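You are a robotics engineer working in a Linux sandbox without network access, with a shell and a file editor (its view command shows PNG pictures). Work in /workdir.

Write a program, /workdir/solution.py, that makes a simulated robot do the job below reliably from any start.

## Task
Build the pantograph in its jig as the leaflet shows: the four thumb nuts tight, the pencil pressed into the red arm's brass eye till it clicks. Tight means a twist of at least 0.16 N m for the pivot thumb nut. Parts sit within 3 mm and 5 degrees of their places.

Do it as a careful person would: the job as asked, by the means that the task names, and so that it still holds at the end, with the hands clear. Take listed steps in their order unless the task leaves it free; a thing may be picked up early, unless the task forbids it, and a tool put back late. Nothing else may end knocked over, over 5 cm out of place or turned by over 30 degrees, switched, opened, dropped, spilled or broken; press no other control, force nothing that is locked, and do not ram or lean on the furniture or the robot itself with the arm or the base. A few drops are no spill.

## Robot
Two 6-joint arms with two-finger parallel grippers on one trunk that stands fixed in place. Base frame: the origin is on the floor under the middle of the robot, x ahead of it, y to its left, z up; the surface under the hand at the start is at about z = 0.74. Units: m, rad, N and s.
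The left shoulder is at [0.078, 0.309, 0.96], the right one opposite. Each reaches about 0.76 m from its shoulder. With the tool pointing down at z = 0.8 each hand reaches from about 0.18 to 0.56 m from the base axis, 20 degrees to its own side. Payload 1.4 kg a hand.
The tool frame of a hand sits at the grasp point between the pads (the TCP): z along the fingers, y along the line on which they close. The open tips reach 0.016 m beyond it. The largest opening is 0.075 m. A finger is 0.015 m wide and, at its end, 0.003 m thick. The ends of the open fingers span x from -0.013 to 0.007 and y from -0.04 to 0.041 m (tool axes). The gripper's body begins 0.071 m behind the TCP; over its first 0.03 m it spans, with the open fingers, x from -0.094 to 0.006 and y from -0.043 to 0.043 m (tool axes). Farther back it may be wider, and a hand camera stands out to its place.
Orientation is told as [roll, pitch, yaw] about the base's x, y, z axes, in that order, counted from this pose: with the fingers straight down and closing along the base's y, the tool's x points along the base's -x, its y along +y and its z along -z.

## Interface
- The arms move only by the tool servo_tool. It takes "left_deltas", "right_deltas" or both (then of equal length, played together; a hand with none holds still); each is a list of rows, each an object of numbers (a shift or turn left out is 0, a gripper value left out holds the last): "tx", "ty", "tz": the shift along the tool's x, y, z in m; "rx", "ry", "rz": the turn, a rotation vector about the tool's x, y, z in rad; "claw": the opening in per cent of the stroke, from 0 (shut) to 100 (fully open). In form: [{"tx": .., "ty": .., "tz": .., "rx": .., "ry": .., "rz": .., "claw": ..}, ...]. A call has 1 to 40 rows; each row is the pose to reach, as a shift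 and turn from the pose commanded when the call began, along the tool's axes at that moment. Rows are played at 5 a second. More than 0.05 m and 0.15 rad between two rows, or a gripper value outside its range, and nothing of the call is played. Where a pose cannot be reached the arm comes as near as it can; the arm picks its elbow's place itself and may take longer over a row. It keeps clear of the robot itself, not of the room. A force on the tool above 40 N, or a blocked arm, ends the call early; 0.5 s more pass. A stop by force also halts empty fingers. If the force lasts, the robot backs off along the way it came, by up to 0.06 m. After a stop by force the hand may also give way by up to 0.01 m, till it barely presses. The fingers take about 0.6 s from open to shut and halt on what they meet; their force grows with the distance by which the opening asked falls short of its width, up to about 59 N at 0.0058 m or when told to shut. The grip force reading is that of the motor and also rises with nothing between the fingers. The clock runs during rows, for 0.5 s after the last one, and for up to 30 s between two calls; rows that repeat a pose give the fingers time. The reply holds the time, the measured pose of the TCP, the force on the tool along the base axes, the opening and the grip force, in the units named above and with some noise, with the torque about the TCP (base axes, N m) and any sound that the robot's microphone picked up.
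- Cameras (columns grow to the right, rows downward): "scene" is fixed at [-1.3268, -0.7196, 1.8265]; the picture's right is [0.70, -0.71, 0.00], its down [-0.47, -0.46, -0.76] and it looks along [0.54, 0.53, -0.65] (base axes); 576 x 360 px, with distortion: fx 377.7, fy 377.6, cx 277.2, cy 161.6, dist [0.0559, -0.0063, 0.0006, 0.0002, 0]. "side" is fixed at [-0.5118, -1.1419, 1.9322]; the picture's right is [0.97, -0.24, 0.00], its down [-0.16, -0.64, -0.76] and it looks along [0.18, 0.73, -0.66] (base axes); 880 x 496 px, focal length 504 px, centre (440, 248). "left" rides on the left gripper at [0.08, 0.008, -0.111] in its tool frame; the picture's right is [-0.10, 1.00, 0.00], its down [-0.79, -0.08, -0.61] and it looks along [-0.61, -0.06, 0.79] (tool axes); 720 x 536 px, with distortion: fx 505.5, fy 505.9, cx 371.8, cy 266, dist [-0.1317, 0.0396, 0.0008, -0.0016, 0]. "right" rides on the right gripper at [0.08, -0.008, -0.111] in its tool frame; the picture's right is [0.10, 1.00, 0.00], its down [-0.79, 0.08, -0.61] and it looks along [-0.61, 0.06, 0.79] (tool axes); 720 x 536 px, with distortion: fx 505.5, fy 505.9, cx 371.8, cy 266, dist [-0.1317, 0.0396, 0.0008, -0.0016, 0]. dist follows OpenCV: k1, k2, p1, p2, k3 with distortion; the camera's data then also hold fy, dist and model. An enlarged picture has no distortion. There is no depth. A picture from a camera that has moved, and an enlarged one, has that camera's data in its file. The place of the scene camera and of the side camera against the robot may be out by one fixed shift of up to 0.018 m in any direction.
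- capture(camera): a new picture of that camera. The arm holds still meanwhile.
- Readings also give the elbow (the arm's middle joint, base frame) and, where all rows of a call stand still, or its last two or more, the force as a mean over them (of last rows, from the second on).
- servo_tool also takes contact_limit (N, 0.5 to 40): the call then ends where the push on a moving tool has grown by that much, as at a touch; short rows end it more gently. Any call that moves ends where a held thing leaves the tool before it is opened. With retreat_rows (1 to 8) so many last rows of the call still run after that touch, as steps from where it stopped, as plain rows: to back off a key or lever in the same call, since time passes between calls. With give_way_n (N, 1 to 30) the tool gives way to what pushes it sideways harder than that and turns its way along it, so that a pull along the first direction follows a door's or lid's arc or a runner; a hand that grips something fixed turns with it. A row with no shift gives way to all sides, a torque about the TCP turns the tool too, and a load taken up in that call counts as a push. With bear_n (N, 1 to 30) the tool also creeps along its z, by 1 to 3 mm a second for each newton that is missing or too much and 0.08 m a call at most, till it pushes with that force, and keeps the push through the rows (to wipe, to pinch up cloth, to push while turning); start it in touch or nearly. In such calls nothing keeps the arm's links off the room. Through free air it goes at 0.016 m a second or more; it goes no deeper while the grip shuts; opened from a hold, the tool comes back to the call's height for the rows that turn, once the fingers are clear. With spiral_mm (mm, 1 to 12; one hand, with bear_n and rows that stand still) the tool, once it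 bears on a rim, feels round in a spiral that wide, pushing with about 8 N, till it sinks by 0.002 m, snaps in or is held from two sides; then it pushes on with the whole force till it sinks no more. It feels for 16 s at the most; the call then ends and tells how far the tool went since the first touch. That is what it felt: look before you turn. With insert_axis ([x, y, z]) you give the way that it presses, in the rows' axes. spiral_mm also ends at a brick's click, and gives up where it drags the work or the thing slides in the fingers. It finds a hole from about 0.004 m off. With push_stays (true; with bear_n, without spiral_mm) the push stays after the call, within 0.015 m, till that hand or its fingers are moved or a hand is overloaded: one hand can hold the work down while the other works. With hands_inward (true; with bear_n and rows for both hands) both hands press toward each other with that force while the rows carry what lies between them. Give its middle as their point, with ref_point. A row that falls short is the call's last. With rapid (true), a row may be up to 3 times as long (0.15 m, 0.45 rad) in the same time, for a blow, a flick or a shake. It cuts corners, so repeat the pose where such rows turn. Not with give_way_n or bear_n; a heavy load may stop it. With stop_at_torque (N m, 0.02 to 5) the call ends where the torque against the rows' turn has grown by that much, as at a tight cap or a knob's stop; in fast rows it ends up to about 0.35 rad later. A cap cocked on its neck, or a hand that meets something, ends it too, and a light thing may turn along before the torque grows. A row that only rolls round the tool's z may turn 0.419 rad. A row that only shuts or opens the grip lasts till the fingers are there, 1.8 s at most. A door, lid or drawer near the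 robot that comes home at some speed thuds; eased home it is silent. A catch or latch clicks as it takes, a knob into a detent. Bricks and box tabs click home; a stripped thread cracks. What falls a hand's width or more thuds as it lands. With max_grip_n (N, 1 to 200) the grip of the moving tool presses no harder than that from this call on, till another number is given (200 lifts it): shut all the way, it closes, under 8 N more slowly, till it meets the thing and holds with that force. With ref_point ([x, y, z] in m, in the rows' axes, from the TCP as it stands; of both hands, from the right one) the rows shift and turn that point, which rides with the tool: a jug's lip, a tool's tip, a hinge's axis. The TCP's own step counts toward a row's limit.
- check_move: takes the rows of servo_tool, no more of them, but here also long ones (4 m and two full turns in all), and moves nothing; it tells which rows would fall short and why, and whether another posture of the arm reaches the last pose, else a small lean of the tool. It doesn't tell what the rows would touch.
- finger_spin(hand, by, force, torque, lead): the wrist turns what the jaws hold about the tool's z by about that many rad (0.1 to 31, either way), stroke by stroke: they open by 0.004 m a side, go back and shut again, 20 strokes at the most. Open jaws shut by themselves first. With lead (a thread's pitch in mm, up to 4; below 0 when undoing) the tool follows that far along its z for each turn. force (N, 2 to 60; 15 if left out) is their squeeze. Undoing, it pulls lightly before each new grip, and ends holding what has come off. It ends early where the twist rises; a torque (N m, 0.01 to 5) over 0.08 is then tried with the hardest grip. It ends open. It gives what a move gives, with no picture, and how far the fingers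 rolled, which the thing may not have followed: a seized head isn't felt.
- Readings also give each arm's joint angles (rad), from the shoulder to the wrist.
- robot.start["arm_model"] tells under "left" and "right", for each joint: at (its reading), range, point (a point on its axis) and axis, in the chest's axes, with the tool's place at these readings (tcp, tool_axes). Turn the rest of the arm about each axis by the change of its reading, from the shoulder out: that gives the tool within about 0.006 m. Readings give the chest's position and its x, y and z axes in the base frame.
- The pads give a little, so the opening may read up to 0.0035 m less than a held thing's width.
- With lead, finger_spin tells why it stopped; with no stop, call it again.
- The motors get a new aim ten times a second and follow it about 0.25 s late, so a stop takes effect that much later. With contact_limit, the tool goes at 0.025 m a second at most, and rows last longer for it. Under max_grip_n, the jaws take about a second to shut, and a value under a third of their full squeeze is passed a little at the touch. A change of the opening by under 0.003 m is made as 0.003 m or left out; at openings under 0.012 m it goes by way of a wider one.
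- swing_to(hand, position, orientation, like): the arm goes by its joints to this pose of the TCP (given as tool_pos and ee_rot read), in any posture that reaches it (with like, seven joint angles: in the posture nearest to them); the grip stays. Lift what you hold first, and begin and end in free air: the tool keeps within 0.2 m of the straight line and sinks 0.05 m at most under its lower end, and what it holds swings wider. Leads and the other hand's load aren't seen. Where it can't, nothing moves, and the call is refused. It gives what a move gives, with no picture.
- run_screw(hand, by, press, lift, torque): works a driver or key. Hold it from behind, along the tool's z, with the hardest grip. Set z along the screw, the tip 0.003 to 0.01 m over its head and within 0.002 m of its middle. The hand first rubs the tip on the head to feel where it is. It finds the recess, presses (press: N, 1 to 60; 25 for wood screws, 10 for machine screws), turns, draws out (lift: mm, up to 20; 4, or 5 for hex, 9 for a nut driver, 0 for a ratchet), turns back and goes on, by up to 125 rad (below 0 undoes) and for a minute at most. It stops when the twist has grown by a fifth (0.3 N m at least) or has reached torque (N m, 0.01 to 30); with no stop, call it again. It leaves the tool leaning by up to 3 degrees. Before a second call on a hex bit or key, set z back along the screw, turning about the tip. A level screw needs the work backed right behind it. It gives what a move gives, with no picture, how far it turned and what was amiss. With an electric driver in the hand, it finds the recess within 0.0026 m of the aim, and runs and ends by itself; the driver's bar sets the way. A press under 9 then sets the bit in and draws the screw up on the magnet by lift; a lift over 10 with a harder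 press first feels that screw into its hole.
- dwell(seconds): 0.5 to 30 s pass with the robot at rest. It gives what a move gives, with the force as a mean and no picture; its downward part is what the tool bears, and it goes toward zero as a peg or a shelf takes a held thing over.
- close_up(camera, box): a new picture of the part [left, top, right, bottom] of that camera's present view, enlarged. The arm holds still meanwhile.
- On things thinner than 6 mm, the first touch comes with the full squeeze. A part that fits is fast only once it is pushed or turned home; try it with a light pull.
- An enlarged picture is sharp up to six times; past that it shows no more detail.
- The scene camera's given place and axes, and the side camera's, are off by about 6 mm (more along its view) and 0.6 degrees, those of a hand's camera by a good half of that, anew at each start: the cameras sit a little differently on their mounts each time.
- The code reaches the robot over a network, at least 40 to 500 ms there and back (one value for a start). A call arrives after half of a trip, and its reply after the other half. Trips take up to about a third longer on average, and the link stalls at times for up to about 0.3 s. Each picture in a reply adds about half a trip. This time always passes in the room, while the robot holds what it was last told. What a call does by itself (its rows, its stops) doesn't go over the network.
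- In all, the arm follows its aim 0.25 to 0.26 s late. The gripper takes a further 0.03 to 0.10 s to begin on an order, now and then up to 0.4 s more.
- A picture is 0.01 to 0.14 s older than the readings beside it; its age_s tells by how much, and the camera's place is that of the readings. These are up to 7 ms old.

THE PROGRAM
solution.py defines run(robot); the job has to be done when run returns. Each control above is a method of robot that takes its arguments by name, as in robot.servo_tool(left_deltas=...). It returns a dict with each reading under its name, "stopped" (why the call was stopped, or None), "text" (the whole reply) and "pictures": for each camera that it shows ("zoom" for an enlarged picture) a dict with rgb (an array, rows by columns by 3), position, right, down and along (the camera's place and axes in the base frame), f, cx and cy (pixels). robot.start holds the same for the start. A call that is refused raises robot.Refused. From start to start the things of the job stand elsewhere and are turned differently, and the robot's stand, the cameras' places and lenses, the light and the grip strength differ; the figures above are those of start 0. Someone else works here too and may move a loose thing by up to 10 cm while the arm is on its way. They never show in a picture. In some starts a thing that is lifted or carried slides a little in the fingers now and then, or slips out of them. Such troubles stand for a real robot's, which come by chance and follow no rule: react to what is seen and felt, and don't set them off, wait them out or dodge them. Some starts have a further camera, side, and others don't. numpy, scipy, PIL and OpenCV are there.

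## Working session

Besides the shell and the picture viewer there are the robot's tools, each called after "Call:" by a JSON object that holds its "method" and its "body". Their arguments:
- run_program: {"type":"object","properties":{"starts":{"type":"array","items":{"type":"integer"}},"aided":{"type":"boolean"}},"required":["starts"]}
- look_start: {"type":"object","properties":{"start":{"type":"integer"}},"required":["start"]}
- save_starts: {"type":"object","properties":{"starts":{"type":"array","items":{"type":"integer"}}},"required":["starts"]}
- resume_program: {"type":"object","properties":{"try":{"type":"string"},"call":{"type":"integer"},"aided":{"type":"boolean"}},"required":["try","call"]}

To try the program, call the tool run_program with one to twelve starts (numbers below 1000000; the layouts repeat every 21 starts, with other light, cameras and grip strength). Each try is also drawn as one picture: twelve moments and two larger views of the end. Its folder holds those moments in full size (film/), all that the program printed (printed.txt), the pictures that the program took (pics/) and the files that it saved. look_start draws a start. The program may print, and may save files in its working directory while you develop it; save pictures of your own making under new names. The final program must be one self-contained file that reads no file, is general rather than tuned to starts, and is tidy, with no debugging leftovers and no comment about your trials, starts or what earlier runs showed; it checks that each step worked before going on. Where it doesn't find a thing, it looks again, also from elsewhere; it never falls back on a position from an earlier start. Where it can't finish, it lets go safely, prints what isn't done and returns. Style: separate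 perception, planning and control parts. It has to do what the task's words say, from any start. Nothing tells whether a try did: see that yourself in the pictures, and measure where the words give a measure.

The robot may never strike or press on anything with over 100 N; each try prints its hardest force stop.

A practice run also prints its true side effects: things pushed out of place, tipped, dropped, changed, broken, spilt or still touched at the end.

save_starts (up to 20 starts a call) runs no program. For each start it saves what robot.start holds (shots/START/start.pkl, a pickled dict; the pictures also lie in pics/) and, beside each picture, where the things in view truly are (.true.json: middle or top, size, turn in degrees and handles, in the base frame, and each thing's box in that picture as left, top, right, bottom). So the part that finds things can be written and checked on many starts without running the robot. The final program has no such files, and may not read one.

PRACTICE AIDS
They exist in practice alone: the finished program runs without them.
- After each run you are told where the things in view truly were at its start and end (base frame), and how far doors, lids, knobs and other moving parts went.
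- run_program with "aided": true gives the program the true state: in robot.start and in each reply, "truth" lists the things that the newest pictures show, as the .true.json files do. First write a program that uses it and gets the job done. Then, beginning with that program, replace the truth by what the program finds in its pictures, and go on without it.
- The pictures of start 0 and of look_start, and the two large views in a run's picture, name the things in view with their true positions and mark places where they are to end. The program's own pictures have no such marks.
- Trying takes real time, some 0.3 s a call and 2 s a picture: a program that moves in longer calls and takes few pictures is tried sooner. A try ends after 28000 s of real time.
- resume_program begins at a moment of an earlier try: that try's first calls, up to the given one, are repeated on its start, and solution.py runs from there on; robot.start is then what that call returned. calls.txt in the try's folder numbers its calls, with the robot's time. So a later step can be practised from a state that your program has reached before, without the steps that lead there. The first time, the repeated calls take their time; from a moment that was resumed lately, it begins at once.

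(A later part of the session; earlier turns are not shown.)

```bash
cd /workdir; cat src/25_robot.py src/30_vision.py src/35_jig.py
```

```text
# ----------------------------------------------------------------------------
# The robot: its gripper's shape and its arms' kinematics
# ----------------------------------------------------------------------------

STROKE = 0.075
FINGER_PIECES = [np.array(points) / 1000 for points in (
    [(7.3, 0, 12.8), (7.3, 2.2, 12.8), (-7, 0, 15), (-7, 3, 15), (7.5, 0, -16), (7.5, 7, -16),
     (-31, 0, -16), (-31, 6, -16)],
    [(7.5, 0, -16), (7.5, 7, -16), (-31, 0, -16), (-31, 6, -16), (8, 0, -71), (8, 24, -71), (8, 24, -55),
     (-66, 0, -50), (-66, 8, -50), (-94, 0, -66), (-94, 12, -66)])]
FINGER_SOLIDS = {side: [Solid(piece * (1, side, 1)) for piece in FINGER_PIECES] for side in (-1, 1)}
PALM = Solid(box_corners((-0.096, -0.048, -0.105), (0.010, 0.048, -0.068)))
RAIL = Solid(box_corners((-0.02, -0.075, -0.09), (0.011, 0.075, -0.066)))
WRIST = Solid(box_corners((-0.085, -0.04, -0.21), (-0.005, 0.04, -0.105)))
CAMERA_BODY = Solid(box_corners((-0.016, -0.028, -0.026), (0.016, 0.028, 0.003))).at(pose((0.08, 0, -0.111), ry(-0.657)))

HARD_RANGE = np.array([[-2.58, 3.01], [-1.53, 2.05], [0.45, 3.05], [-1.53, 1.53], [0.04, 3.1], [-2.05, 2.05]])
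JOINT_RANGE = HARD_RANGE + np.outer([0.03, 0.05, 0.15, 0.04, 0.04, 0.04], [1, -1])
LINKS = np.array([(0.02, 0, 0), (0, 0, 0.264), (-0.06, 0, 0.245), (0, 0, 0.074), (0, 0, 0), (0.044, 0, 0.1663)])
LINK_MASSES = ((1, 1.4, (0, 0, 0.13)), (2, 1.0, (-0.05, 0, 0.12)), (3, 0.45, (0, 0, 0.05)),
               (4, 0.4, (0, 0, 0)), (5, 0.8, (0, 0, 0.07)))


def fingers(opening):
    return [solid.at(pose(Y * side * opening / 2)) for side in (-1, 1) for solid in FINGER_SOLIDS[side]]


def finger_edges(opening):
    """The fingers' outer front edges and their ends, in the tool's frame."""
    parts = []
    for side in (-1, 1):
        tip, knee, bend, root = (np.array([(7.25, 1.57, 12.8), (7.3, 6.8, -16.4), (7.5, 7.2, -16.4), (7.55, 23.3, -54.9)])
                                 / 1000 + Y * opening / 2) * (1, side, 1)
        parts += [line_edges(tip, knee, -side * Y, 14, DARK, 0.08), line_edges(bend, root, -side * Y, 14, DARK, 0.12),
                  line_edges(tip, tip - side * Y * 0.002, -Z, 3, DARK, 0.3)]
    return join(parts)


def tool_turn(yaw, lean):
    """Fingers down, then leaning ahead by lean with the camera behind and low, then turned by yaw."""
    return rz(yaw) @ ry(-lean) @ DOWN


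class Chain:
    """An arm's six joints, as the motors' readings have them."""

    def __init__(self, side, shoulder):
        self.side, self.shoulder = side, np.array(shoulder, float)
        self.axes = np.array([Z * side, Y, Y, Y, X * side, Z * side])

    def frames(self, q):
        s, T, frames = self.side, pose(self.shoulder), []
        for R, link in zip((rz(s * q[0]), ry(q[1]), ry(q[2]), ry(q[3]), rx(s * (q[4] - np.pi / 2)), rz(s * q[5])), LINKS):
            frames.append(pose(T[:3, 3], T[:3, :3] @ R))
            T = pose(apply(frames[-1], link), frames[-1][:3, :3])
        return np.array(frames + [T])

    def tool(self, q):
        return self.frames(q)[6]

    def jacobian(self, q, point=(0, 0, 0)):
        """How a point of the tool shifts and turns with each joint, in the base's axes."""
        frames = self.frames(q)
        axes = np.einsum("jab,jb->ja", frames[:6, :3, :3], self.axes)
        return np.vstack([np.cross(axes, apply(frames[6], point) - frames[:6, :3, 3]).T, axes.T])

    def weight(self, q):
        """The torque of the arm's own weight on each joint."""
        frames = self.frames(q)
        axes = np.einsum("jab,jb->ja", frames[:6, :3, :3], self.axes)
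        torque = np.zeros(6)
        for link, mass, centre in LINK_MASSES:
            arm = apply(frames[link], centre) - frames[:6, :3, 3]
            torque += 9.81 * mass * (arm[:, 0] * axes[:, 1] - arm[:, 1] * axes[:, 0]) * (np.arange(6) <= link)
        return torque

    def joints(self, T):
        """Joint angles for tool poses. A pose out of reach gives a straight elbow."""
        R = T[..., :3, :3]
        wrist = T[..., :3, 3] - R @ LINKS[5] - self.shoulder
        azimuth = np.arctan2(wrist[..., 1], wrist[..., 0])
        c, s = np.cos(azimuth)[..., None], np.sin(azimuth)[..., None]
        out, across, up = c * R[..., 0, :] + s * R[..., 1, :], c * R[..., 1, :] - s * R[..., 0, :], R[..., 2, :]
        pitch = np.arctan2(out[..., 2], up[..., 2]) % (2 * np.pi)
        c, s = np.cos(pitch)[..., None], np.sin(pitch)[..., None]
        first, last = c * out - s * up, s * out + c * up
        roll, spin = np.arctan2(-across[..., 2], last[..., 2]), np.arctan2(-first[..., 1], first[..., 0])
        r = np.hypot(wrist[..., 0], wrist[..., 1]) - LINKS[0, 0] - LINKS[3, 2] * np.sin(pitch)
        z = wrist[..., 2] - LINKS[3, 2] * np.cos(pitch)
        upper, lower = LINKS[1, 2], norm(LINKS[2])
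        bend = np.arccos(np.clip((r * r + z * z - upper ** 2 - lower ** 2) / (2 * upper * lower), -1, 1))
        shoulder = np.arctan2(r, z) - np.arctan2(lower * np.sin(bend), upper + lower * np.cos(bend))
        elbow = bend + np.arctan2(-LINKS[2, 0], LINKS[2, 2])
        return np.stack([self.side * azimuth, shoulder, elbow, pitch - shoulder - elbow,
                         self.side * roll + np.pi / 2, self.side * spin], -1)


def joint_room(q):
    """How far the joints are from their nearest limit."""
    return np.minimum(q - JOINT_RANGE[:, 0], JOINT_RANGE[:, 1] - q).min(-1)
# ----------------------------------------------------------------------------
# Perception: pictures, and the fitting of edge models to them
# ----------------------------------------------------------------------------

Fit = namedtuple("Fit", "pose information support count")


def reported_pose(data):
    u, _, vt = np.linalg.svd(np.stack([data["right"], data["down"], data["along"]], 1))
    return pose(data["position"], u @ vt)


class Picture:
    """One picture, with its lens, its camera's pose and what hides parts of it."""

    def __init__(self, data, camera):
        self.rgb, self.pose = np.asarray(data["rgb"]), camera
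        self.height, self.width = self.rgb.shape[:2]
        self.f = np.array([data["f"], data.get("fy", data["f"])])
        self.centre = np.array([data["cx"], data["cy"]]) - 0.5
        self.dist = np.array(data.get("dist", np.zeros(5)), float)
        self.smooth = cv2.GaussianBlur(self.rgb.astype(np.float32), (0, 0), 0.8)
        self.hidden = np.zeros((self.height, self.width), np.uint8)
        self.blockers = []

    @property
    def eye(self):
        return self.pose[:3, 3]

    def project(self, points):
        p = (np.asarray(points, float) - self.eye) @ self.pose[:3, :3]
        xy = p[..., :2] / np.maximum(p[..., 2:], 1e-3)
        x, y = xy[..., 0], xy[..., 1]
        r2 = np.minimum(x * x + y * y, 1.5)
        k1, k2, p1, p2, k3 = self.dist
        gain = 1 + r2 * (k1 + r2 * (k2 + r2 * k3))
        near = r2 < 1.5
        bent = np.stack([x * gain + near * (2 * p1 * x * y + p2 * (r2 + 2 * x * x)),
                         y * gain + near * (2 * p2 * x * y + p1 * (r2 + 2 * y * y))], -1)
        return self.centre + self.f * bent

    def rays(self, pixels):
        K = np.array([[self.f[0], 0, self.centre[0]], [0, self.f[1], self.centre[1]], [0, 0, 1]])
        xy = cv2.undistortPointsIter(np.array(pixels, float).reshape(-1, 1, 2), K, self.dist,
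                                     None, None, (3, 30, 1e-8)).reshape(-1, 2)
        return unit(np.c_[xy, np.ones(len(xy))]) @ self.pose[:3, :3].T

    def on_level(self, pixels, z):
        rays = self.rays(pixels)
        return self.eye + rays * ((z - self.eye[2]) / np.minimum(rays[:, 2], -1e-3))[:, None]

    def scale(self, point):
        """Pixels per metre at a point."""
        return self.f[0] / max((point - self.eye) @ self.pose[:3, 2], 0.02)

    def shows(self, pixels, border=2):
        at = np.round(np.clip(pixels, -9, 9999)).astype(int)
        u, v = at[..., 0], at[..., 1]
        inside = (u >= border) & (v >= border) & (u < self.width - border) & (v < self.height - border)
        return inside & (self.hidden[np.clip(v, 0, self.height - 1), np.clip(u, 0, self.width - 1)] == 0)

    def sees(self, points):
        seen = self.shows(self.project(points))
        for solid in self.blockers:
            seen &= ~solid.hides(points, self.eye, -0.0003)
        return seen

    def sample(self, image, pixels):
        at = np.asarray(pixels, np.float32).reshape(len(pixels), -1, 2)
        found = cv2.remap(image, at[..., 0], at[..., 1], cv2.INTER_LINEAR, borderMode=cv2.BORDER_REPLICATE)
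        return found.reshape(np.shape(pixels)[:-1] + image.shape[2:])

    def colours(self, pixels):
        return self.sample(self.smooth, pixels)

    def paint(self, mask, points, grow=0):
        """Fills the convex outline of some points in a mask."""
        ahead = (points - self.eye) @ self.pose[:3, 2] > 0.005
        if ahead.sum() >= 3:
            outline = cv2.convexHull(np.clip(self.project(points[ahead]), -4000, 4000).astype(np.float32))
            outline = np.round(outline * 4).astype(np.int32)
            cv2.fillConvexPoly(mask, outline, 1, shift=2)
            if grow >= 1:
                cv2.polylines(mask, [outline], True, 1, int(2 * grow), shift=2)
        return mask

    def without(self, solids=(), grow=3, blockers=()):
        """A copy in which the outlines of some solids are hidden, and all that lies behind the blockers."""
        other = copy.copy(self)
        other.hidden, other.blockers = self.hidden.copy(), self.blockers + list(blockers)
        for solid in solids:
            other.paint(other.hidden, solid.corners, grow)
        return other


def seek_edges(picture, edges, T, reach):
    """Looks across each model edge for the picture's edge, up to reach pixels away."""
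    edges = some(edges, picture.sees(apply(T, edges.point)))
    placed = moved(edges, T)
    at = picture.project(placed.point)
    along = unit(picture.project(placed.point + placed.tangent * 1e-4) - at)
    normal = np.c_[-along[:, 1], along[:, 0]]
    inward = picture.project(placed.point + placed.inward * 1e-4) - at
    normal *= np.where((normal * inward).sum(1) < 0, -1, 1)[:, None]
    keep = picture.shows(at + 2 * normal) & picture.shows(at - 2 * normal)
    if not keep.any():
        return np.zeros((0, 3)), np.zeros((0, 2)), np.zeros((0, 2)), np.zeros(0)
    at, normal, along, colour = at[keep], normal[keep], along[keep], edges.colour[keep]
    steps = np.arange(-reach - 2, reach + 2.01, 0.5)
    track = at[:, None] + normal[:, None] * steps[:, None]
    values = sum(picture.colours(track + k * along[:, None]) for k in (-1, 0, 1)) / 3
    slope = np.gradient(values, 0.5, axis=1) / np.sqrt(values.mean(2, keepdims=True) + 10)
    strength = np.where(colour.any(1)[:, None], np.einsum("nsc,nc->ns", slope, colour), np.linalg.norm(slope, axis=2))
    strength *= picture.shows(track, 0)
    peak = np.zeros(strength.shape, bool)
    peak[:, 2:-2] = (strength[:, 2:-2] >= strength[:, 1:-3]) & (strength[:, 2:-2] > strength[:, 3:-1])
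    merit = np.sqrt(np.maximum(strength, 0)) * peak * np.exp(-0.6 * (steps / reach) ** 2)
    best, rows = merit.argmax(1), np.arange(len(at))
    top = strength[rows, best] * peak[rows, best]
    mass = np.maximum(strength - 0.6 * top[:, None], 0) * (abs(steps - steps[best, None]) <= 1.5)
    offset = (mass * steps).sum(1) / (mass.sum(1) + 1e-9)
    return edges.point[keep], at + normal * offset[:, None], normal, np.clip((top - 0.15) / 0.35, 0, 1)


def fit_edges(views, T, covariance, reaches, prior=None, noise=0.5, swell=0.0001):
    """Fits one pose to views: pairs of a picture and a model that maps the eye to its visible edges.

    All edges may seem to lie too far in or out together, by about swell.
    """
    prior = T if prior is None else prior
    stiffness = np.linalg.inv(covariance)
    information, support, count = np.zeros((6, 6)), 0.0, 0
    for reach in reaches:
        found = [seek_edges(picture, model(apply(inv(T), picture.eye)), T, reach) for picture, model in views]
        count = sum(len(f[0]) for f in found)
        if count < 6:
            return Fit(prior, np.zeros((6, 6)), 0.0, count)
        for tolerance in (0.6, 0.35, 0.25):
            rows, misses, weights, swellings = [], [], [], []
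            for (picture, _), (points, pixels, normal, weight) in zip(views, found):
                at = picture.project(apply(T, points) + np.vstack([0 * X, T[:3, :3].T * 1e-5])[:, None])
                slope = ((at[1:] - at[0]) * normal).sum(2).T / 1e-5
                rows.append(np.c_[slope, np.cross(points, slope)])
                misses.append(((pixels - at[0]) * normal).sum(1))
                weights.append(weight)
                swellings.append(np.linalg.norm(slope, axis=1) * swell)
            J, miss, weight, swelling = map(np.concatenate, (rows, misses, weights, swellings))
            limit = max(reach * tolerance, 0.5)
            trust = weight / (1 + (miss / limit) ** 2) ** 2 / max(noise, reach / 4) ** 2
            shared = trust * swelling
            weighted = J.T * trust - np.outer(J.T @ shared, shared) / (1 + shared @ swelling)
            information = weighted @ J
            step = np.linalg.solve(information + stiffness, weighted @ miss - stiffness @ to_twist(inv(prior) @ T))
            T = T @ from_twist(step)
        support = float(np.mean((weight > 0.3) & (abs(miss - J @ step) < max(1.0, reach / 3))))
    return Fit(T, information, support, count)


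def narrowing(first, last=2):
    """Search reaches from first down to last pixels."""
    last = float(np.clip(last, 2, 20))
    first = float(np.clip(first, last, 50))
    return [int(round(r)) for r in np.geomspace(first, last, 2 + int(np.log(first / last) / 0.45))]

WOOD = (1, 0.3, 0)


def jig_edges(taken=()):
    parts = [line_edges(a, b, BOARD.mean(0) - (a + b) / 2, int(norm(b - a) / 0.009), WOOD, 0.02)
             for a, b in zip(BOARD, np.roll(BOARD, -1, 0))]
    parts += [outline_edges(square(SEAT[s], 0.0184), 6, DARK) for s in POST_SEATS if s not in taken]
    parts += [ring_edges(screw, 0.005, 12, DARK) for screw in SCREWS]
    parts.append(ring_edges(SEAT["pencil"], 0.0058, 14, DARK))
    if "anchor" not in taken:
        parts.append(outline_edges(square(SEAT["anchor"], 0.0325), 8, DARK))
    return join(parts)


def dark_spots(picture):
    """Pixels of small dark spots that lie in light wood."""
    red = picture.smooth[..., 0]
    around = cv2.morphologyEx(red, cv2.MORPH_CLOSE, np.ones((45, 45), np.uint8))
    count, labels, stats, centres = cv2.connectedComponentsWithStats((red < 0.76 * around).astype(np.uint8))
    spots = []
    for (_, _, w, h, area), centre in zip(stats[1:], centres[1:]):
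        place = picture.on_level(centre, TABLE + JIG_THICKNESS)[0]
        size = area / picture.scale(place) ** 2
        if not 1.5e-5 < size < 1.5e-3 or max(w, h) > 3.5 * min(w, h):
            continue
        a = np.arange(16) * np.pi / 8
        ring = picture.colours(centre + (0.8 * np.array([w, h]) + 3) * np.c_[np.cos(a), np.sin(a)])
        wood = (ring[:, 0] > 1.15 * ring[:, 2]) & (ring[:, 1] > 0.68 * ring[:, 0]) & (ring[:, 0] > ring[:, 1])
        if wood.mean() > 0.55:
            spots.append(centre)
    return np.array(spots).reshape(-1, 2)


def detect_jig(picture):
    """Finds the jig without a guess: its pose as this picture's camera pose has it, or None."""
    spots = dark_spots(picture)
    if len(spots) < 3:
        return None
    marks = np.vstack([list(SEAT.values()), SCREWS])
    seen = picture.on_level(spots, TABLE + JIG_THICKNESS) @ [1, 1j, 0]
    known = marks @ [1, 1j, 0]
    guesses = {}
    for i, j in itertools.combinations(range(len(seen)), 2):
        for k, m in itertools.permutations(range(len(known)), 2):
            turn = (seen[j] - seen[i]) / (known[m] - known[k])
            if abs(abs(turn) - 1) > 0.22 or abs(np.angle(turn)) > 0.9:
                continue
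            gaps = abs(seen[:, None] - (seen[i] + (known - known[k]) * turn))
            pairs = tuple((int(s), n) for n, s in enumerate(gaps.argmin(0)) if gaps[s, n] < 0.018)
            if len(pairs) >= 3:
                origin = seen[i] - known[k] * turn
                guesses[pairs] = pose((origin.real, origin.imag, TABLE + JIG_THICKNESS), rz(np.angle(turn)))
    edges, best = jig_edges(), None
    for pairs in sorted(guesses, key=len, reverse=True)[:10]:
        T, (s, n) = guesses[pairs], np.array(pairs).T
        for _ in range(4):
            at = picture.project(apply(T, marks[n]))
            J = np.stack([(picture.project(apply(T @ from_twist(d * 1e-5), marks[n])) - at).ravel() / 1e-5
                          for d in np.eye(6)], 1)
            miss = spots[s] - at
            trust = np.repeat(1 / (9 + 0.2 * (miss ** 2).sum(1)), 2)
            stiffness = np.linalg.inv(spread(0.04, 0.06))
            T = T @ from_twist(np.linalg.solve(J.T @ (J * trust[:, None]) + stiffness, J.T @ (trust * miss.ravel())
                                               - stiffness @ to_twist(inv(guesses[pairs]) @ T)))
        fit = fit_edges([(picture, lambda eye: edges)], T, spread(0.03, 0.08), (12, 8, 5, 3, 2))
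        if fit.support > 0.6 and fit.count > 60 and (best is None or fit.support > best.support):
            best = fit
        if best and best.support > 0.85:
            break
    return best
```

```bash
cd /workdir; cat src/40_parts.py src/45_calibration.py
```

```text
# ----------------------------------------------------------------------------
# Perception: finding loose things by their colours and outlines
# ----------------------------------------------------------------------------

# Limits on the logarithms of a pixel's light, red, blue (each over green) and cyan (blue over red),
# all against the table's. A material may have several sets of limits.
MATERIALS = {
    "black": ({"light": (-9, -0.25), "red": (0.09, 0.38), "blue": (-0.05, 0.4)},
              {"light": (-9, -0.62), "red": (0.01, 0.54), "blue": (-0.22, 0.4), "cyan": (-9, 0.08)}),
    "white": ({"light": (-0.4, 9), "red": (0.1, 0.37), "blue": (-0.04, 0.4)},),
    "steel": ({"light": (-0.6, 9), "red": (0.08, 0.38), "blue": (-0.05, 0.4)},),
    "teal": ({"light": (-9, 0.3), "cyan": (0.075, 0.7), "red": (-0.7, 0.05), "blue": (-0.06, 0.28)},),
    "blue": ({"red": (-0.9, 0.12), "blue": (0.28, 9)},),
    "red": ({"red": (0.6, 9), "blue": (-0.09, 0.4)},),
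    "yellow": ({"light": (0, 9), "red": (0.08, 0.5), "blue": (-9, -0.24)},),
    "gold": ({"red": (0.1, 1.0), "blue": (-9, -0.45)}, {"red": (0.08, 0.42), "blue": (-9, -0.27)}),
    "brown": ({"light": (-9, 0.2), "red": (0.47, 0.85), "blue": (-0.55, -0.08)},),
    "wood": ({"light": (-0.4, 9), "red": (0.15, 0.52), "blue": (-0.27, -0.04)},),
    "table": ({"light": (-0.7, 9), "red": (-0.08, 0.09), "blue": (-0.14, 0.14), "cyan": (-0.2, 0.1)},),
}
USUAL_TABLE = np.array([115, 148, 125])
Finding = namedtuple("Finding", "kind pose score")
Match = namedtuple("Match", "gain cover pose")


def table_colour(picture):
    colours = picture.smooth[::4, ::4][picture.hidden[::4, ::4] == 0]
    red, green, blue = colours.T
    table = colours[(green > 1.1 * red) & (green > 1.02 * blue) & (blue > 0.85 * red) & (green > 50)]
    return np.median(table, 0) if len(table) > 600 else None


class Materials(dict):
    """For each material, how well each pixel fits it: from 0 to 1, and 0 where hidden."""

    def __init__(self, picture, table):
        red, green, blue = np.log((picture.smooth + 4) / (table + 4)).astype(np.float32).transpose(2, 0, 1)
        glare = np.clip((picture.smooth[..., 1] - 215) / 40, 0, 1)
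        self.channels = {"light": green, "red": red - green, "blue": (blue - green) * (1 + 0.7 * glare), "cyan": blue - red}
        self.visible = (picture.hidden == 0).astype(np.float32)

    def __missing__(self, stuff):
        fits = [np.minimum.reduce([np.minimum(self.channels[name] - low, high - self.channels[name])
                                   / (0.25 if name == "light" else 0.06) for name, (low, high) in limits.items()])
                for limits in MATERIALS[stuff]]
        self[stuff] = np.clip(0.5 + np.maximum.reduce(fits), 0, 1) * self.visible
        return self[stuff]


def window(image, low, high):
    """A part of an image, with zeros beyond its border."""
    return cv2.warpAffine(image, np.array([[1.0, 0, -low[0]], [0, 1, -low[1]]]), tuple(map(int, high - low)),
                          flags=cv2.INTER_NEAREST)


def match_outline(picture, materials, shape, T, reach=0):
    """How well a shape covers its materials, at the best shift within reach pixels, and its pose there."""
    pieces = [(piece.stuff, piece.solid.at(T)) for piece in shape.pieces if piece.solid]
    middle = pieces[0][1].middle
    rim = int(np.clip(0.004 * picture.scale(middle), 3, 14))
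    at = np.clip(picture.project(apply(T, shape.corners)), -300, 1000)
    low, high = at.min(0).astype(int) - rim - 1, at.max(0).astype(int) + rim + 2
    labels = np.zeros((high - low)[::-1], np.uint8)
    stuffs = list(dict.fromkeys(stuff for stuff, _ in pieces))
    for stuff, solid in sorted(pieces, key=lambda piece: -norm(piece[1].middle - picture.eye)):
        outline = cv2.convexHull(((picture.project(solid.corners) - low) * 4).round().astype(np.int32))
        cv2.fillConvexPoly(labels, outline, 1 + stuffs.index(stuff), shift=2)
    gain = 0
    ground = np.maximum(*(window(materials[stuff], low - reach, high + reach) for stuff in ("table", "wood")))
    for label, stuff in enumerate(stuffs, 1):
        inside = (labels == label).astype(np.float32)
        around = cv2.dilate(inside, np.ones((2 * rim + 1, 2 * rim + 1), np.uint8)) * (labels == 0)
        image = window(materials[stuff], low - reach, high + reach)
        gain += (cv2.matchTemplate(image, inside - 0.4 * around, cv2.TM_CCORR)
                 - 0.5 * cv2.matchTemplate(ground * (1 - image), inside, cv2.TM_CCORR))
    _, best, _, place = cv2.minMaxLoc(gain)
    point = picture.on_level(picture.project(middle) + place - reach, middle[2])[0]
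    return Match(best, best / (1 + np.count_nonzero(labels)), shifted(T, point - middle))


def surrounded(picture, materials, centre, radius, stuff):
    """The share of a material on a visible circle of pixels."""
    pixels = centre + radius * ring_edges(0, 1, 48).point[:, :2]
    shown = picture.shows(pixels)
    return picture.sample(materials[stuff], pixels)[shown].sum() / max(shown.sum(), 20)


@functools.cache
def resting_poses(kind):
    """The ways in which a thing may rest on a floor at z = 0, with its main piece over the origin."""
    steps = np.arange(24) * np.pi / 12
    turns = [rz(a) for a in steps[:{"thumb nut": 1, "pencil": 0, "post holder": 12}.get(kind, 6)]]
    tilts = {"pivot post": (1.57, 1.05), "tracer post": (1.57, 1.05), "anchor block": (1.57,), "pencil": (1.75, 1.35)}
    turns += [rz(a) @ ry(tilt) for a in steps for tilt in tilts.get(kind, ())]
    shape = SHAPES[kind]
    return [pose(-R @ shape.solids[0].middle * (1, 1, 0) - Z * (shape.corners @ R[2]).min(), R) for R in turns]


def in_own_axes(T, shift, turn, about):
    """The covariance of T's twist, from deviations in the base's axes at one of its points."""
    carry = adjoint(inv(T) @ pose(apply(T, about)))
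    return carry @ spread(shift, turn) @ carry.T


def refine(picture, shape, T, reach, rise=0.0004, tilt=0.03):
    covariance = in_own_axes(T, (0.01, 0.01, rise), (tilt, tilt, 0.2), shape.solids[0].middle)
    return fit_edges([(picture, shape.edges)], T, covariance, narrowing(reach, 3 * shape.roughness * picture.scale(T[:3, 3])))


def blobs(mask):
    mask = cv2.morphologyEx(mask.astype(np.uint8), cv2.MORPH_OPEN, np.ones((3, 3), np.uint8))
    count, labels, stats, centres = cv2.connectedComponentsWithStats(mask)
    return [(labels == k, stats[k], centres[k]) for k in np.argsort(-stats[:, 4])[:40] if k and stats[k, 4] > 40]


def rate(picture, materials, kind, fit):
    """How much a fitted pose explains, and how far it can be believed."""
    shape = SHAPES[kind]
    shown = picture.shows(picture.project(apply(fit.pose, shape.corners))).mean()
    rare = 0.3 < fit.pose[2, 2] < 0.9 or (kind == "anchor block" and fit.pose[2, 2] < 0.9)
    match = match_outline(picture, materials, shape, fit.pose, 1)
    return (match.gain * (0.5 + fit.support) * (0.85 if rare else 1),
            Finding(kind, fit.pose, min(0.6 * match.cover + 0.4 * fit.support * shown, 0.25 + fit.support)))


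def best_pose(picture, materials, kind, pixel, floor, reach):
    """Tries all ways of resting for a thing whose main piece shows near a pixel."""
    shape, matches = SHAPES[kind], []
    for rest in resting_poses(kind):
        point = picture.on_level(pixel, floor + apply(rest, shape.solids[0].middle)[2])[0]
        matches.append(match_outline(picture, materials, shape, shifted(rest, (*point[:2], floor)), reach))
    matches.sort(key=lambda match: -match.gain)
    if matches[0].cover < 0.3:
        return None
    tried = matches[:2]
    for tilted in (lambda T: T[2, 2] > 0.9, lambda T: abs(T[2, 2]) < 0.3):
        tried += [m for m in matches[2:] if tilted(m.pose) and m.gain > 0.75 * matches[0].gain][:1]
    scale = picture.scale(matches[0].pose[:3, 3])
    fits = [refine(picture, shape, m.pose, max(3, 0.0025 * scale), tilt=0.02 if m.pose[2, 2] > 0.9 else 0.08) for m in tried]
    return max((rate(picture, materials, kind, fit) for fit in fits), key=lambda rated: rated[0])[1]


def find_compact(picture, materials, kind, floor_at, known=()):
    """Finds things of a kind that is about as long as wide. floor_at maps a pixel to the floor under it."""
    shape, found = SHAPES[kind], []
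    main = shape.solids[0]
    explained = np.zeros_like(picture.hidden)
    for solid in known:
        picture.paint(explained, solid.corners, 2)
    for _ in range(3):
        before = len(found)
        for _, (_, _, width, height, area), centre in blobs((materials[shape.pieces[0].stuff] > 0.5) & (explained == 0)):
            floor, ground = floor_at(centre)
            size = picture.scale(picture.on_level(centre, floor)[0]) * main.radius
            if not 0.4 < area / size ** 2 < 9 or max(width, height) > 8 * size:
                continue
            ground = "brown" if kind == "pencil in stand" else ground
            if ground is None or surrounded(picture, materials, centre, max(width, height) / 2 + 0.3 * size, ground) < 0.2:
                continue
            reach = int(max(0.5 * size, max(width, height) / 2 - 0.5 * size))
            finding = best_pose(picture, materials, kind, centre, floor, reach)
            if finding and finding.score > 0.6:
                found.append(finding)
                picture.paint(explained, apply(finding.pose, shape.corners), 3)
        if len(found) == before:
            break
    return found


def find_bars(picture, materials, kind, top):
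    """Finds the arms of a kind whose top faces lie about at a given height."""
    shape, found = SHAPES[kind], []
    stuff, half = materials[shape.pieces[0].stuff], shape.pieces[0].half[0]
    for mask, _, _ in blobs(stuff > 0.5)[:4]:
        points = picture.on_level(np.argwhere(mask)[::7, ::-1], top - 0.001)
        middle = np.median(points, 0)
        for _ in range(3):
            _, sizes, axes = np.linalg.svd(points - points.mean(0), full_matrices=False)
            aside = abs((points - middle) @ axes[1])
            points, middle = points[aside <= max(0.013, np.median(aside))], points.mean(0)
        length, width = sizes[:2] / np.sqrt(len(points))
        if length < 0.014 or not 0.003 < width < 0.009:
            continue
        axis = -axes[0] * np.sign(axes[0, 0])
        along = np.arange(-0.35, 0.35, 0.002)
        pixels = picture.project(middle + axis * along[:, None, None] + axes[1] * np.array([-0.0055, 0.0055])[:, None])
        profile = (2 * picture.sample(stuff, pixels).max(1) - 1) * picture.shows(pixels).all(1)
        apart = abs(along - along[:, None])
        score = (np.where(apart < half, 1, -1.0 * (apart < half + 0.02)) * profile).sum(1)
        best = score.argmax()
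        if (score > score[best] - 1.5).sum() > 8 or score[best] < 22:
            continue
        T = pose((middle + axis * along[best]) * (1, 1, 0) + Z * (top - ARM_THICKNESS), rz(heading(axis)))
        fit = refine(picture, shape, T, 0.003 * picture.scale(middle), tilt=0.01)
        if fit.support > 0.7:
            T = fit.pose
            if kind == "pencil arm":
                ends = apply(T, [[(side * PITCH, y, ARM_THICKNESS) for y in (-0.006, 0.006)] for side in (1, -1)])
                red = (2 * picture.sample(stuff, picture.project(ends)).mean(1) - 1) * picture.shows(picture.project(ends)).all(1)
                T = T @ pose(R=rz(np.pi * (red[0] > red[1] + 0.5)))
            found.append(Finding(kind, T, fit.support * min(1.0, 0.5 + score[best] * 0.0006 / half)))
    return found


def find_things(picture, materials, floor_at, kinds, ignored=()):
    """Finds things of some kinds. Large ones come first, as their colours also fit smaller ones."""
    found = []
    for kind in BARS + ("post holder", "pencil in stand", "anchor block", "tracer post", "pivot post", "thumb nut", "pencil"):
        if kind in kinds or kind == "anchor arm":
            known = [solid for finding in found for solid in SHAPES[finding.kind].at(finding.pose)
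                     if finding.kind != "post holder"] + list(ignored)
            found += (find_bars(picture, materials, kind, REST_TOP + ARM_THICKNESS) if kind in BARS
                      else find_compact(picture, materials, kind, floor_at, known))
    return found
# ----------------------------------------------------------------------------
# Perception: where a hand truly is. A Kalman filter learns from the pictures how each
# arm differs from its readings.
# ----------------------------------------------------------------------------

PLAY = np.array([3.7, 1, 1, 1, 2, 1.4]) / 1000
WORK_POINT = np.array([0.42, 0, 0.8])


class Calibration:
    """Joint offsets, flex under weight, gear play, base and camera poses, and a local remainder."""
    OFFSET, FLEX, SLACK, BASE, CAMERA, LOCAL = (slice(6 * k, 6 * k + 6) for k in range(6))
    LOCAL_SPREAD = spread(0.0015, 0.0025)

    def __init__(self, chain, mount):
        self.chain, self.mount = chain, mount
        self.x = np.zeros(36)
        self.x[self.FLEX] = np.array([0, 0.6, 0.3, 3, 3, 0]) / 1000
        self.x[self.SLACK] = np.array([3.7, 0.9, 0, 0, 2, 1.4]) / 1000
        self.P = np.diag(np.r_[15, 25, 25, 55, 40, 55, 0.1, 0.6, 1.5, 4, 4, 0.1, 0.8, 0.5, 0.5, 0.7, 0.7, 0.5,
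                               40, 40, 8, 7, 7, 50, 3, 3, 3, 6, 6, 6, np.zeros(6)] ** 2) / 1e6
        self.P[self.LOCAL, self.LOCAL] = self.LOCAL_SPREAD
        self.last = self.last_fix = None

    def base(self, x):
        return pose(WORK_POINT) @ from_twist(x[self.BASE]) @ pose(-WORK_POINT)

    def tool(self, q, slack, x=None, weight=None):
        x = self.x if x is None else x
        weight = self.chain.weight(q) if weight is None else weight
        T = self.base(x) @ self.chain.tool(q + x[self.OFFSET] + x[self.FLEX] * weight + x[self.SLACK] * slack)
        return pose(T[:3, 3] + x[self.LOCAL][:3], rot(x[self.LOCAL][3:]) @ T[:3, :3])

    def camera(self, q, slack, x=None, weight=None):
        x = self.x if x is None else x
        return self.tool(q, slack, x, weight) @ self.mount @ from_twist(x[self.CAMERA])

    def motors(self, T):
        """The readings at which the tool stands at T, with the gear play centred; T may hold many poses."""
        x, T = self.x, np.array(T)
        T[..., :3, 3] -= x[self.LOCAL][:3]
        T[..., :3, :3] = rot(-x[self.LOCAL][3:]) @ T[..., :3, :3]
        q = self.chain.joints(inv(self.base(x)) @ T) - x[self.OFFSET]
        if q.ndim > 1:
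            return q - x[self.FLEX] * (0, 10, 5.5, 0.4, 0, 0)
        return q - x[self.FLEX] * self.chain.weight(q - x[self.FLEX] * self.chain.weight(q))

    def drift(self, q):
        """Forgets the local remainder by as much as the hand has moved."""
        T = self.chain.tool(q)
        step = to_twist(inv(T if self.last is None else self.last) @ T)
        keep = np.exp(-0.03 - (norm(step[:3]) + 0.15 * norm(step[3:])) / 0.4)
        self.last = T
        scale = np.ones(36)
        scale[self.LOCAL] = keep
        self.x, self.P = self.x * scale, self.P * np.outer(scale, scale)
        self.P[self.LOCAL, self.LOCAL] += (1 - keep ** 2) * self.LOCAL_SPREAD

    def sensitivity(self, q, slack, body):
        """How a body's apparent pose, in its own axes, changes with each parameter."""
        weight = self.chain.weight(q)
        seen = inv(self.camera(q, slack, self.x, weight)) @ body
        columns = [inv(body) @ self.camera(q, slack, self.x + 1e-6 * d, weight) @ seen for d in np.eye(36)]
        return -1e6 * np.array([(T[0, 3], T[1, 3], T[2, 3], T[2, 1], T[0, 2], T[1, 0]) for T in columns]).T

    def doubt(self, H):
        return H @ self.P @ H.T

    def learn(self, H, covariance, miss, information):
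        """Takes in a fit that was made with the prior covariance and ended miss away from the prior."""
        stiffness = np.linalg.inv(covariance)
        gain = self.P @ H.T @ stiffness
        self.x = self.x + gain @ miss
        self.P = self.P - gain @ (covariance - np.linalg.inv(stiffness + information)) @ gain.T
        self.P = (self.P + self.P.T) / 2

    def observe(self, H, miss, noise):
        gain = self.P @ H.T @ np.linalg.inv(self.doubt(H) + noise)
        self.x, self.P = self.x + gain @ miss, self.P - gain @ H @ self.P
        self.P = (self.P + self.P.T) / 2
```

```bash
cd /workdir; cat src/50_scene.py src/60_terrain.py src/62_grasps.py
```

```text
# ----------------------------------------------------------------------------
# Perception: the scene as it is known, kept up to date from the hand cameras
# ----------------------------------------------------------------------------

class Thing:
    def __init__(self, kind, T, score=1.0):
        self.kind, self.pose, self.score = kind, T, score
        self.seat = None

    @property
    def shape(self):
        return SHAPES[self.kind]

    @property
    def solids(self):
        return self.shape.at(self.pose)

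    @property
    def middle(self):
        return self.solids[0].middle

    def matches(self, finding):
        apart = apply(inv(self.pose), apply(finding.pose, self.shape.solids[0].middle)) - self.shape.solids[0].middle
        return finding.kind == self.kind and norm(apart * ((0.1, 1, 1) if self.kind in BARS else 1)) < 0.016


def pixel_doubt(picture, T, covariance, points):
    """How far, in pixels, the visible points of a body may lie from where they are expected."""
    at = picture.project(apply(T, points))
    J = np.stack([picture.project(apply(T @ from_twist(d * 1e-5), points)) - at for d in np.eye(6)], -1) / 1e-5
    variance = np.einsum("nak,kl,nal->n", J, covariance, J)[picture.shows(at)]
    return float(np.sqrt(np.percentile(variance, 80))) if len(variance) else 0.0


class Scene:
    GRID = np.stack(np.meshgrid(np.arange(-0.348, 0.65, 0.004), np.arange(-0.748, 0.95, 0.004), -JIG_THICKNESS,
                                indexing="ij"), -1)[:, :, 0]

    def __init__(self):
        self.jig = None
        self.things = []
        self.table_colours = {}
        self.seen_table, self.seen_white = np.zeros((2, *self.GRID.shape[:2]), bool)

    def loose(self, *kinds):
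        return sorted((thing for thing in self.things if thing.kind in kinds and thing.seat is None),
                      key=lambda thing: -thing.score)

    def seated(self, seat):
        return next((thing for thing in self.things if thing.seat == seat), None)

    def on_board(self, point):
        place = apply(inv(self.jig), point)[:2]
        return bool((BOARD[0, :2] < place).all() and (place < BOARD[2, :2]).all())

    def fixtures(self):
        """The jig, its prop, and the rails under the arms that lie on their rest."""
        solids = SHAPES["board"].at(self.jig @ pose(BOARD.mean(0))) + SHAPES["prop"].at(self.jig @ PROP)
        for thing in self.loose(*BARS):
            if not self.on_board(thing.middle):
                solids += [SHAPES["rail"].solids[0].at(thing.pose @ pose(X * x)) for x in (-0.045, 0.045)]
        return solids

    def paper(self):
        """The cells of the table that the leaflet covers."""
        covered = self.seen_white & ~self.seen_table & (self.GRID[..., 0] > BOARD[2, 0] + 0.02)
        covered = cv2.morphologyEx(covered.astype(np.uint8), cv2.MORPH_CLOSE, np.ones((15, 15), np.uint8))
        return cv2.morphologyEx(covered * ~self.seen_table, cv2.MORPH_OPEN, np.ones((13, 13), np.uint8)) > 0

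    def view(self, arm, data):
        """A picture from where the camera truly is, with the gripper masked."""
        arm.calibration.drift(arm.q)
        picture, tool = Picture(data, arm.calibration.camera(arm.q, arm.slack)), arm.pose
        if arm.held:
            arm.held.pose = tool @ arm.hold
        return picture.without([solid.at(tool) for solid in fingers(arm.opening) + [RAIL]], picture.f[0] / 100)

    def materials(self, arm, picture):
        colour = table_colour(picture) if picture.dist.any() or arm.name not in self.table_colours else None
        if colour is not None:
            self.table_colours[arm.name] = colour
        return Materials(picture, self.table_colours.get(arm.name, USUAL_TABLE))

    def locate_hand(self, arm, picture):
        """Corrects the arm's calibration, and the picture's pose, by the jig's edges."""
        calibration, found = arm.calibration, None
        edges = jig_edges([thing.seat for thing in self.things])
        if self.jig is None:
            found = detect_jig(picture)
            if found is None:
                return False
            self.jig = pose([*found.pose[:2, 3], TABLE + JIG_THICKNESS], rz(heading(found.pose[:, 0])))
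        H = calibration.sensitivity(arm.q, arm.slack, self.jig)
        covariance = calibration.doubt(H) + spread(0.0001, 0.0003)
        reach, guess = 2.5 * pixel_doubt(picture, self.jig, covariance, edges.point), self.jig
        if found or calibration.last_fix is None or reach > picture.f[0] / 12:
            found = found or detect_jig(picture)
            if found is None:
                return False
            reach, guess = 4, found.pose
        hiding = [solid for thing in self.things for solid in thing.solids] + SHAPES["prop"].at(self.jig @ PROP)
        fit = fit_edges([(picture.without(hiding, picture.f[0] / 120), lambda eye: edges)], guess, covariance,
                        narrowing(max(reach, picture.f[0] / 80)), self.jig)
        if fit.support < 0.6 or fit.count < 25:
            return False
        calibration.learn(H, covariance, to_twist(inv(self.jig) @ fit.pose), fit.information)
        calibration.last_fix = fit
        picture.pose = self.jig @ inv(fit.pose) @ picture.pose
        return True

    def floor_at(self, picture, pixel):
        """The height and the material of what a small thing at a pixel would stand on."""
        point = picture.on_level(pixel, self.jig[2, 3] + 0.012)[0]
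        place = apply(inv(self.jig), point)[:2]
        if self.on_board(point):
            return self.jig[2, 3], "wood"
        return TABLE, "table" if (WORK_AREA[0] < place).all() and (place < WORK_AREA[1]).all() else None

    def search(self, arm, picture, kinds):
        """Adds the things of some kinds that a picture shows, and drops those that have gone."""
        materials = self.materials(arm, picture)
        built = [solid for thing in self.things if thing.seat or thing is arm.held for solid in thing.solids]
        found = find_things(picture, materials, lambda pixel: self.floor_at(picture, pixel), kinds,
                            built + SHAPES["prop"].at(self.jig @ PROP))
        for thing in self.loose(*kinds):
            if thing is not arm.held and not any(map(thing.matches, found)) and self.has_gone(thing, picture, materials):
                self.things.remove(thing)
        for finding in found:
            distance = norm(finding.pose[:3, 3] - picture.eye)
            score = finding.score - 0.3 * distance
            if distance > 0.5:
                continue
            known = next((thing for thing in self.things if thing.matches(finding)), None)
            if known is None:
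                self.things.append(Thing(finding.kind, finding.pose, score))
            elif known.seat is None and known is not arm.held and score > known.score - 0.03:
                known.pose, known.score = finding.pose, score
        pixels = picture.project(apply(self.jig, self.GRID))
        shown = picture.shows(pixels)
        self.seen_table |= shown & (picture.sample(materials["table"], pixels) > 0.9)
        self.seen_white |= shown & (picture.sample(materials["white"], pixels) > 0.6)

    def has_gone(self, thing, picture, materials):
        others = [solid for other in self.things if other is not thing for solid in other.solids]
        if picture.without(blockers=others).sees(apply(thing.pose, thing.shape.skin)).mean() < 0.8:
            return False
        reach = int(0.005 * picture.scale(thing.middle))
        return match_outline(picture, materials, thing.shape, thing.pose, reach).cover < 0.3

    def measure(self, arm, picture, thing, T, rise=0.003, tilt=0.04, reach=0.002):
        """Fits a thing near T, as this camera sees it."""
        others = [solid for other in self.things if other is not thing for solid in other.solids]
        return refine(picture.without(blockers=others), thing.shape, T, reach * picture.scale(T[:3, 3]), rise, tilt)


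def tool_picture(arm, data):
    """A picture in the tool's frame."""
    calibration = arm.calibration
    return Picture(data, calibration.mount @ from_twist(calibration.x[Calibration.CAMERA])).without([RAIL])


def locate_fingers(arm, pictures):
    """Corrects the camera's mount by the fingers' edges in pairs of a picture and the opening."""
    views = [(tool_picture(arm, data), lambda eye, edges=finger_edges(opening): edges) for data, opening in pictures]
    H = np.zeros((6, 36))
    H[:, Calibration.CAMERA] = -adjoint(views[0][0].pose)
    covariance = arm.calibration.doubt(H) + spread(0.0001, 0.0003)
    fit = fit_edges(views, np.eye(4), covariance, (24, 16, 12, 8, 5, 3, 2, 2), noise=0.8)
    if fit.support > 0.6:
        arm.calibration.learn(H, covariance, to_twist(fit.pose), fit.information)
    return fit.support > 0.6


def locate_held(arm, pictures, shift=0.0015, turn=0.05):
    """Fits the held thing's pose in the tool's frame. It can slide and swing between the pads, and a round one can roll."""
    shape, hold, grasp = arm.held.shape, arm.hold, arm.grasp
    views = [(tool_picture(arm, data).without(blockers=fingers(grasp.width + 0.0008)), shape.edges) for data in pictures]
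    covariance = in_own_axes(hold, (shift, 0.0004, shift), (0.008, turn, 0.008), grasp.point)
    covariance[5, 5] += (0.12 * grasp.round) ** 2
    scale = max(picture.scale(hold[:3, 3]) for picture, _ in views)
    return fit_edges(views, hold, covariance, narrowing((2 * shift + 0.02 * turn) * scale, 3 * shape.roughness * scale))

# ----------------------------------------------------------------------------
# Planning: the room that the hand has over the table
# ----------------------------------------------------------------------------

MARGINS = (0.001, 0.003, 0.006, 0.012, 0.02)


FINGER_SKINS = [skin(solid, spacing) for solid, spacing in zip(FINGER_SOLIDS[1], (0.004, 0.009))]
BODY_SKIN = np.vstack([skin(PALM, 0.013), skin(WRIST, 0.025), skin(CAMERA_BODY, 0.009)])


def hand_points(opening):
    """Points on the fingertips, and on the rest of the hand."""
    tips, roots = (np.vstack([(points + Y * opening / 2) * (1, side, 1) for side in (-1, 1)]) for points in FINGER_SKINS)
    return tips, np.vstack([roots, BODY_SKIN])


class Terrain:
    """The height of all that stands on the table, also widened by each of the margins."""
    CELL = 0.002
    ORIGIN = np.array([-0.35, -0.75])
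    SIZE = (500, 850)

    def __init__(self, scene, without=None):
        self.to_jig = inv(scene.jig)
        self.height = np.full(self.SIZE, TABLE, np.float32)
        self.height[:, int((WORK_AREA[1, 1] - self.ORIGIN[1]) / self.CELL):] = TABLE + CLUTTER_HEIGHT
        paper = cv2.resize(scene.paper().astype(np.uint8), self.SIZE[::-1], interpolation=cv2.INTER_NEAREST)
        self.height = np.maximum(self.height, TABLE + np.minimum(cv2.distanceTransform(paper, cv2.DIST_L2, 3) * 0.006, 0.3))
        for solid in scene.fixtures() + [s for thing in scene.things if thing is not without for s in thing.solids]:
            outline = cv2.convexHull((self.cells(solid.corners)[:, ::-1] * 8).round().astype(np.int32))
            mask = cv2.fillConvexPoly(np.zeros(self.SIZE, np.uint8), outline, 1, shift=3) > 0
            self.height[mask] = np.maximum(self.height[mask], solid.corners[:, 2].max())
        self.widened = np.stack([cv2.dilate(self.height, cv2.getStructuringElement(
            cv2.MORPH_ELLIPSE, (2 * int(margin / self.CELL) + 1,) * 2)).ravel() for margin in MARGINS], 1)

    def cells(self, points):
        return (points @ self.to_jig[:2, :3].T + self.to_jig[:2, 3] - self.ORIGIN) / self.CELL

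    def over(self, points):
        """How high points are over the terrain, for each margin."""
        cells = np.clip(self.cells(points) + 0.5, 0, np.subtract(self.SIZE, 1)).astype(int)
        return points[..., 2:] - self.widened[cells[..., 0] * self.SIZE[1] + cells[..., 1]]

    def rested(self, shape, T):
        """T, raised out of what it lies on."""
        points = apply(T, shape.skin)
        sunk = -self.over(points[points[:, 2] < points[:, 2].min() + 0.002])[:, 0]
        return shifted(T, Z * sunk[sunk < 0.006].max(initial=0))

    def crowding(self, tools, opening):
        """The cost of the hand's nearness to things at many poses; infinite where it would touch."""
        tips, body = hand_points(opening)
        costs = []
        for batch in np.array_split(tools, len(tools) // 200 + 1):
            tip_room, body_room = (self.over(np.einsum("nab,pb->npa", batch[:, :3, :3], points) + batch[:, None, :3, 3]).min(1)
                                   for points in (tips, body))
            costs.append((tip_room[:, :4] < (0.0005, 0.001, 0.0015, 0.002)) @ (1e6, 1.5, 0.6, 0.2)
                         + (body_room[:, 1:] < (0.002, 0.005, 0.008, 0.012)) @ (1e6, 2.0, 0.6, 0.2))
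        costs = np.concatenate(costs)
        return np.where(costs < 1e5, costs, np.inf)

# ----------------------------------------------------------------------------
# Planning: how each part may be held
# ----------------------------------------------------------------------------

Grasp = namedtuple("Grasp", "tool point width round cost")
TIP_OUTLINE = np.array([(7.3, 12.8), (-7, 15), (-31, -16), (7.5, -16)]) / 1000
LEANS = np.radians([-42, -32, -20, -10, 0, 10, 20, 28, 35, 41, 46, 50, 54, 58, 62, 65])


def pad_point(lean, depth):
    """The middle of a leaning pad, at a given height over its lowest corner."""
    height = TIP_OUTLINE @ (np.sin(lean), np.cos(lean))
    height = height.max() - height - depth
    ends = [a + (b - a) * p / (p - q) for a, b, p, q in zip(TIP_OUTLINE, np.roll(TIP_OUTLINE, 1, 0), height, np.roll(height, 1))
            if p * q < 0]
    tip = TIP_OUTLINE[:2].mean(0)
    x, z = np.mean([tip + (end - tip) * min(1, 0.02 / norm(end - tip)) for end in ends], 0)
    return np.array([x, 0, z])


def grasps_at(point, width, depth, is_round, yaws=(0,), cost=0.0, lying=0):
    """Grasps at a point of a part, for all leans. lying is 1 or -1 for the two ways along a part on its side."""
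    point = np.array(point, float)
    found = []
    for yaw, lean in itertools.product(yaws, LEANS):
        R = tool_turn(yaw, lean + lying * np.pi / 2)
        found.append(Grasp(pose(point - R @ pad_point(lean, depth), R), point, width, is_round, cost))
    return found


@functools.cache
def grasps_of(kind):
    quarter = np.arange(6) * np.pi / 12
    if kind in POSTS:
        return (grasps_at(Z * 0.045, 0.006, 0.009, True, quarter, 0.3) + grasps_at(Z * 0.026, 0.018, 0.005, False)
                + sum((grasps_at(Z * 0.046, 0.006, 0.006, True, cost=0.5, lying=way)
                       + grasps_at(Z * 0.019, 0.018, 0.005, False, lying=way) for way in (-1, 1)), []))
    if kind == "anchor block":
        return (grasps_at(Z * 0.04, 0.006, 0.007, True, quarter, 0.5) + grasps_at(Z * 0.026, 0.032, 0.005, False)
                + sum((grasps_at(Z * 0.039, 0.006, 0.006, True, cost=0.5, lying=way) for way in (-1, 1)), []))
    if kind == "thumb nut":
        return grasps_at(Z * WHEEL, NUT_WIDTH, 0.006, True)
    if kind in BARS:
        # The camera should look steeply down on one hole, a little behind the fingers.
        offsets = {-0.028: 0, -0.04: 0.4, 0.02: 4} if kind == "link arm" else {0.03: 0, 0.042: 0.2, -0.098: 2.5, -0.035: 4}
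        return sum((grasps_at((way * x, 0, z), 0.018, depth, False, (np.arccos(way),), cost + shallow)
                    for way in (1, -1) for x, cost in offsets.items()
                    for z, depth, shallow in ((0.003, 0.006, 0), (0.004, 0.003, 1.5))), [])
    return (grasps_at(Z * 0.067, 0.008, 0.008, True)
            + sum((grasps_at(Z * 0.066, 0.008, 0.004, True, cost=0.5, lying=way)
                   + grasps_at(Z * 0.047, 0.016, 0.005, True, lying=way) for way in (-1, 1)), []))


@functools.cache
def symmetries_of(kind):
    """The turns about its own axis that leave a part as it is."""
    count = 1 if kind in BARS else 4 if kind in POSTS + ("anchor block",) else 24
    return np.array([pose(R=rz(2 * np.pi * k / count)) for k in range(count)])


def nearest_alike(kind, T, other):
    """Of the poses in which a part looks as at T, the nearest to another."""
    alike = T @ symmetries_of(kind)
    return alike[np.einsum("nab,ab->n", alike[:, :3, :3], other[:3, :3]).argmax()]
```

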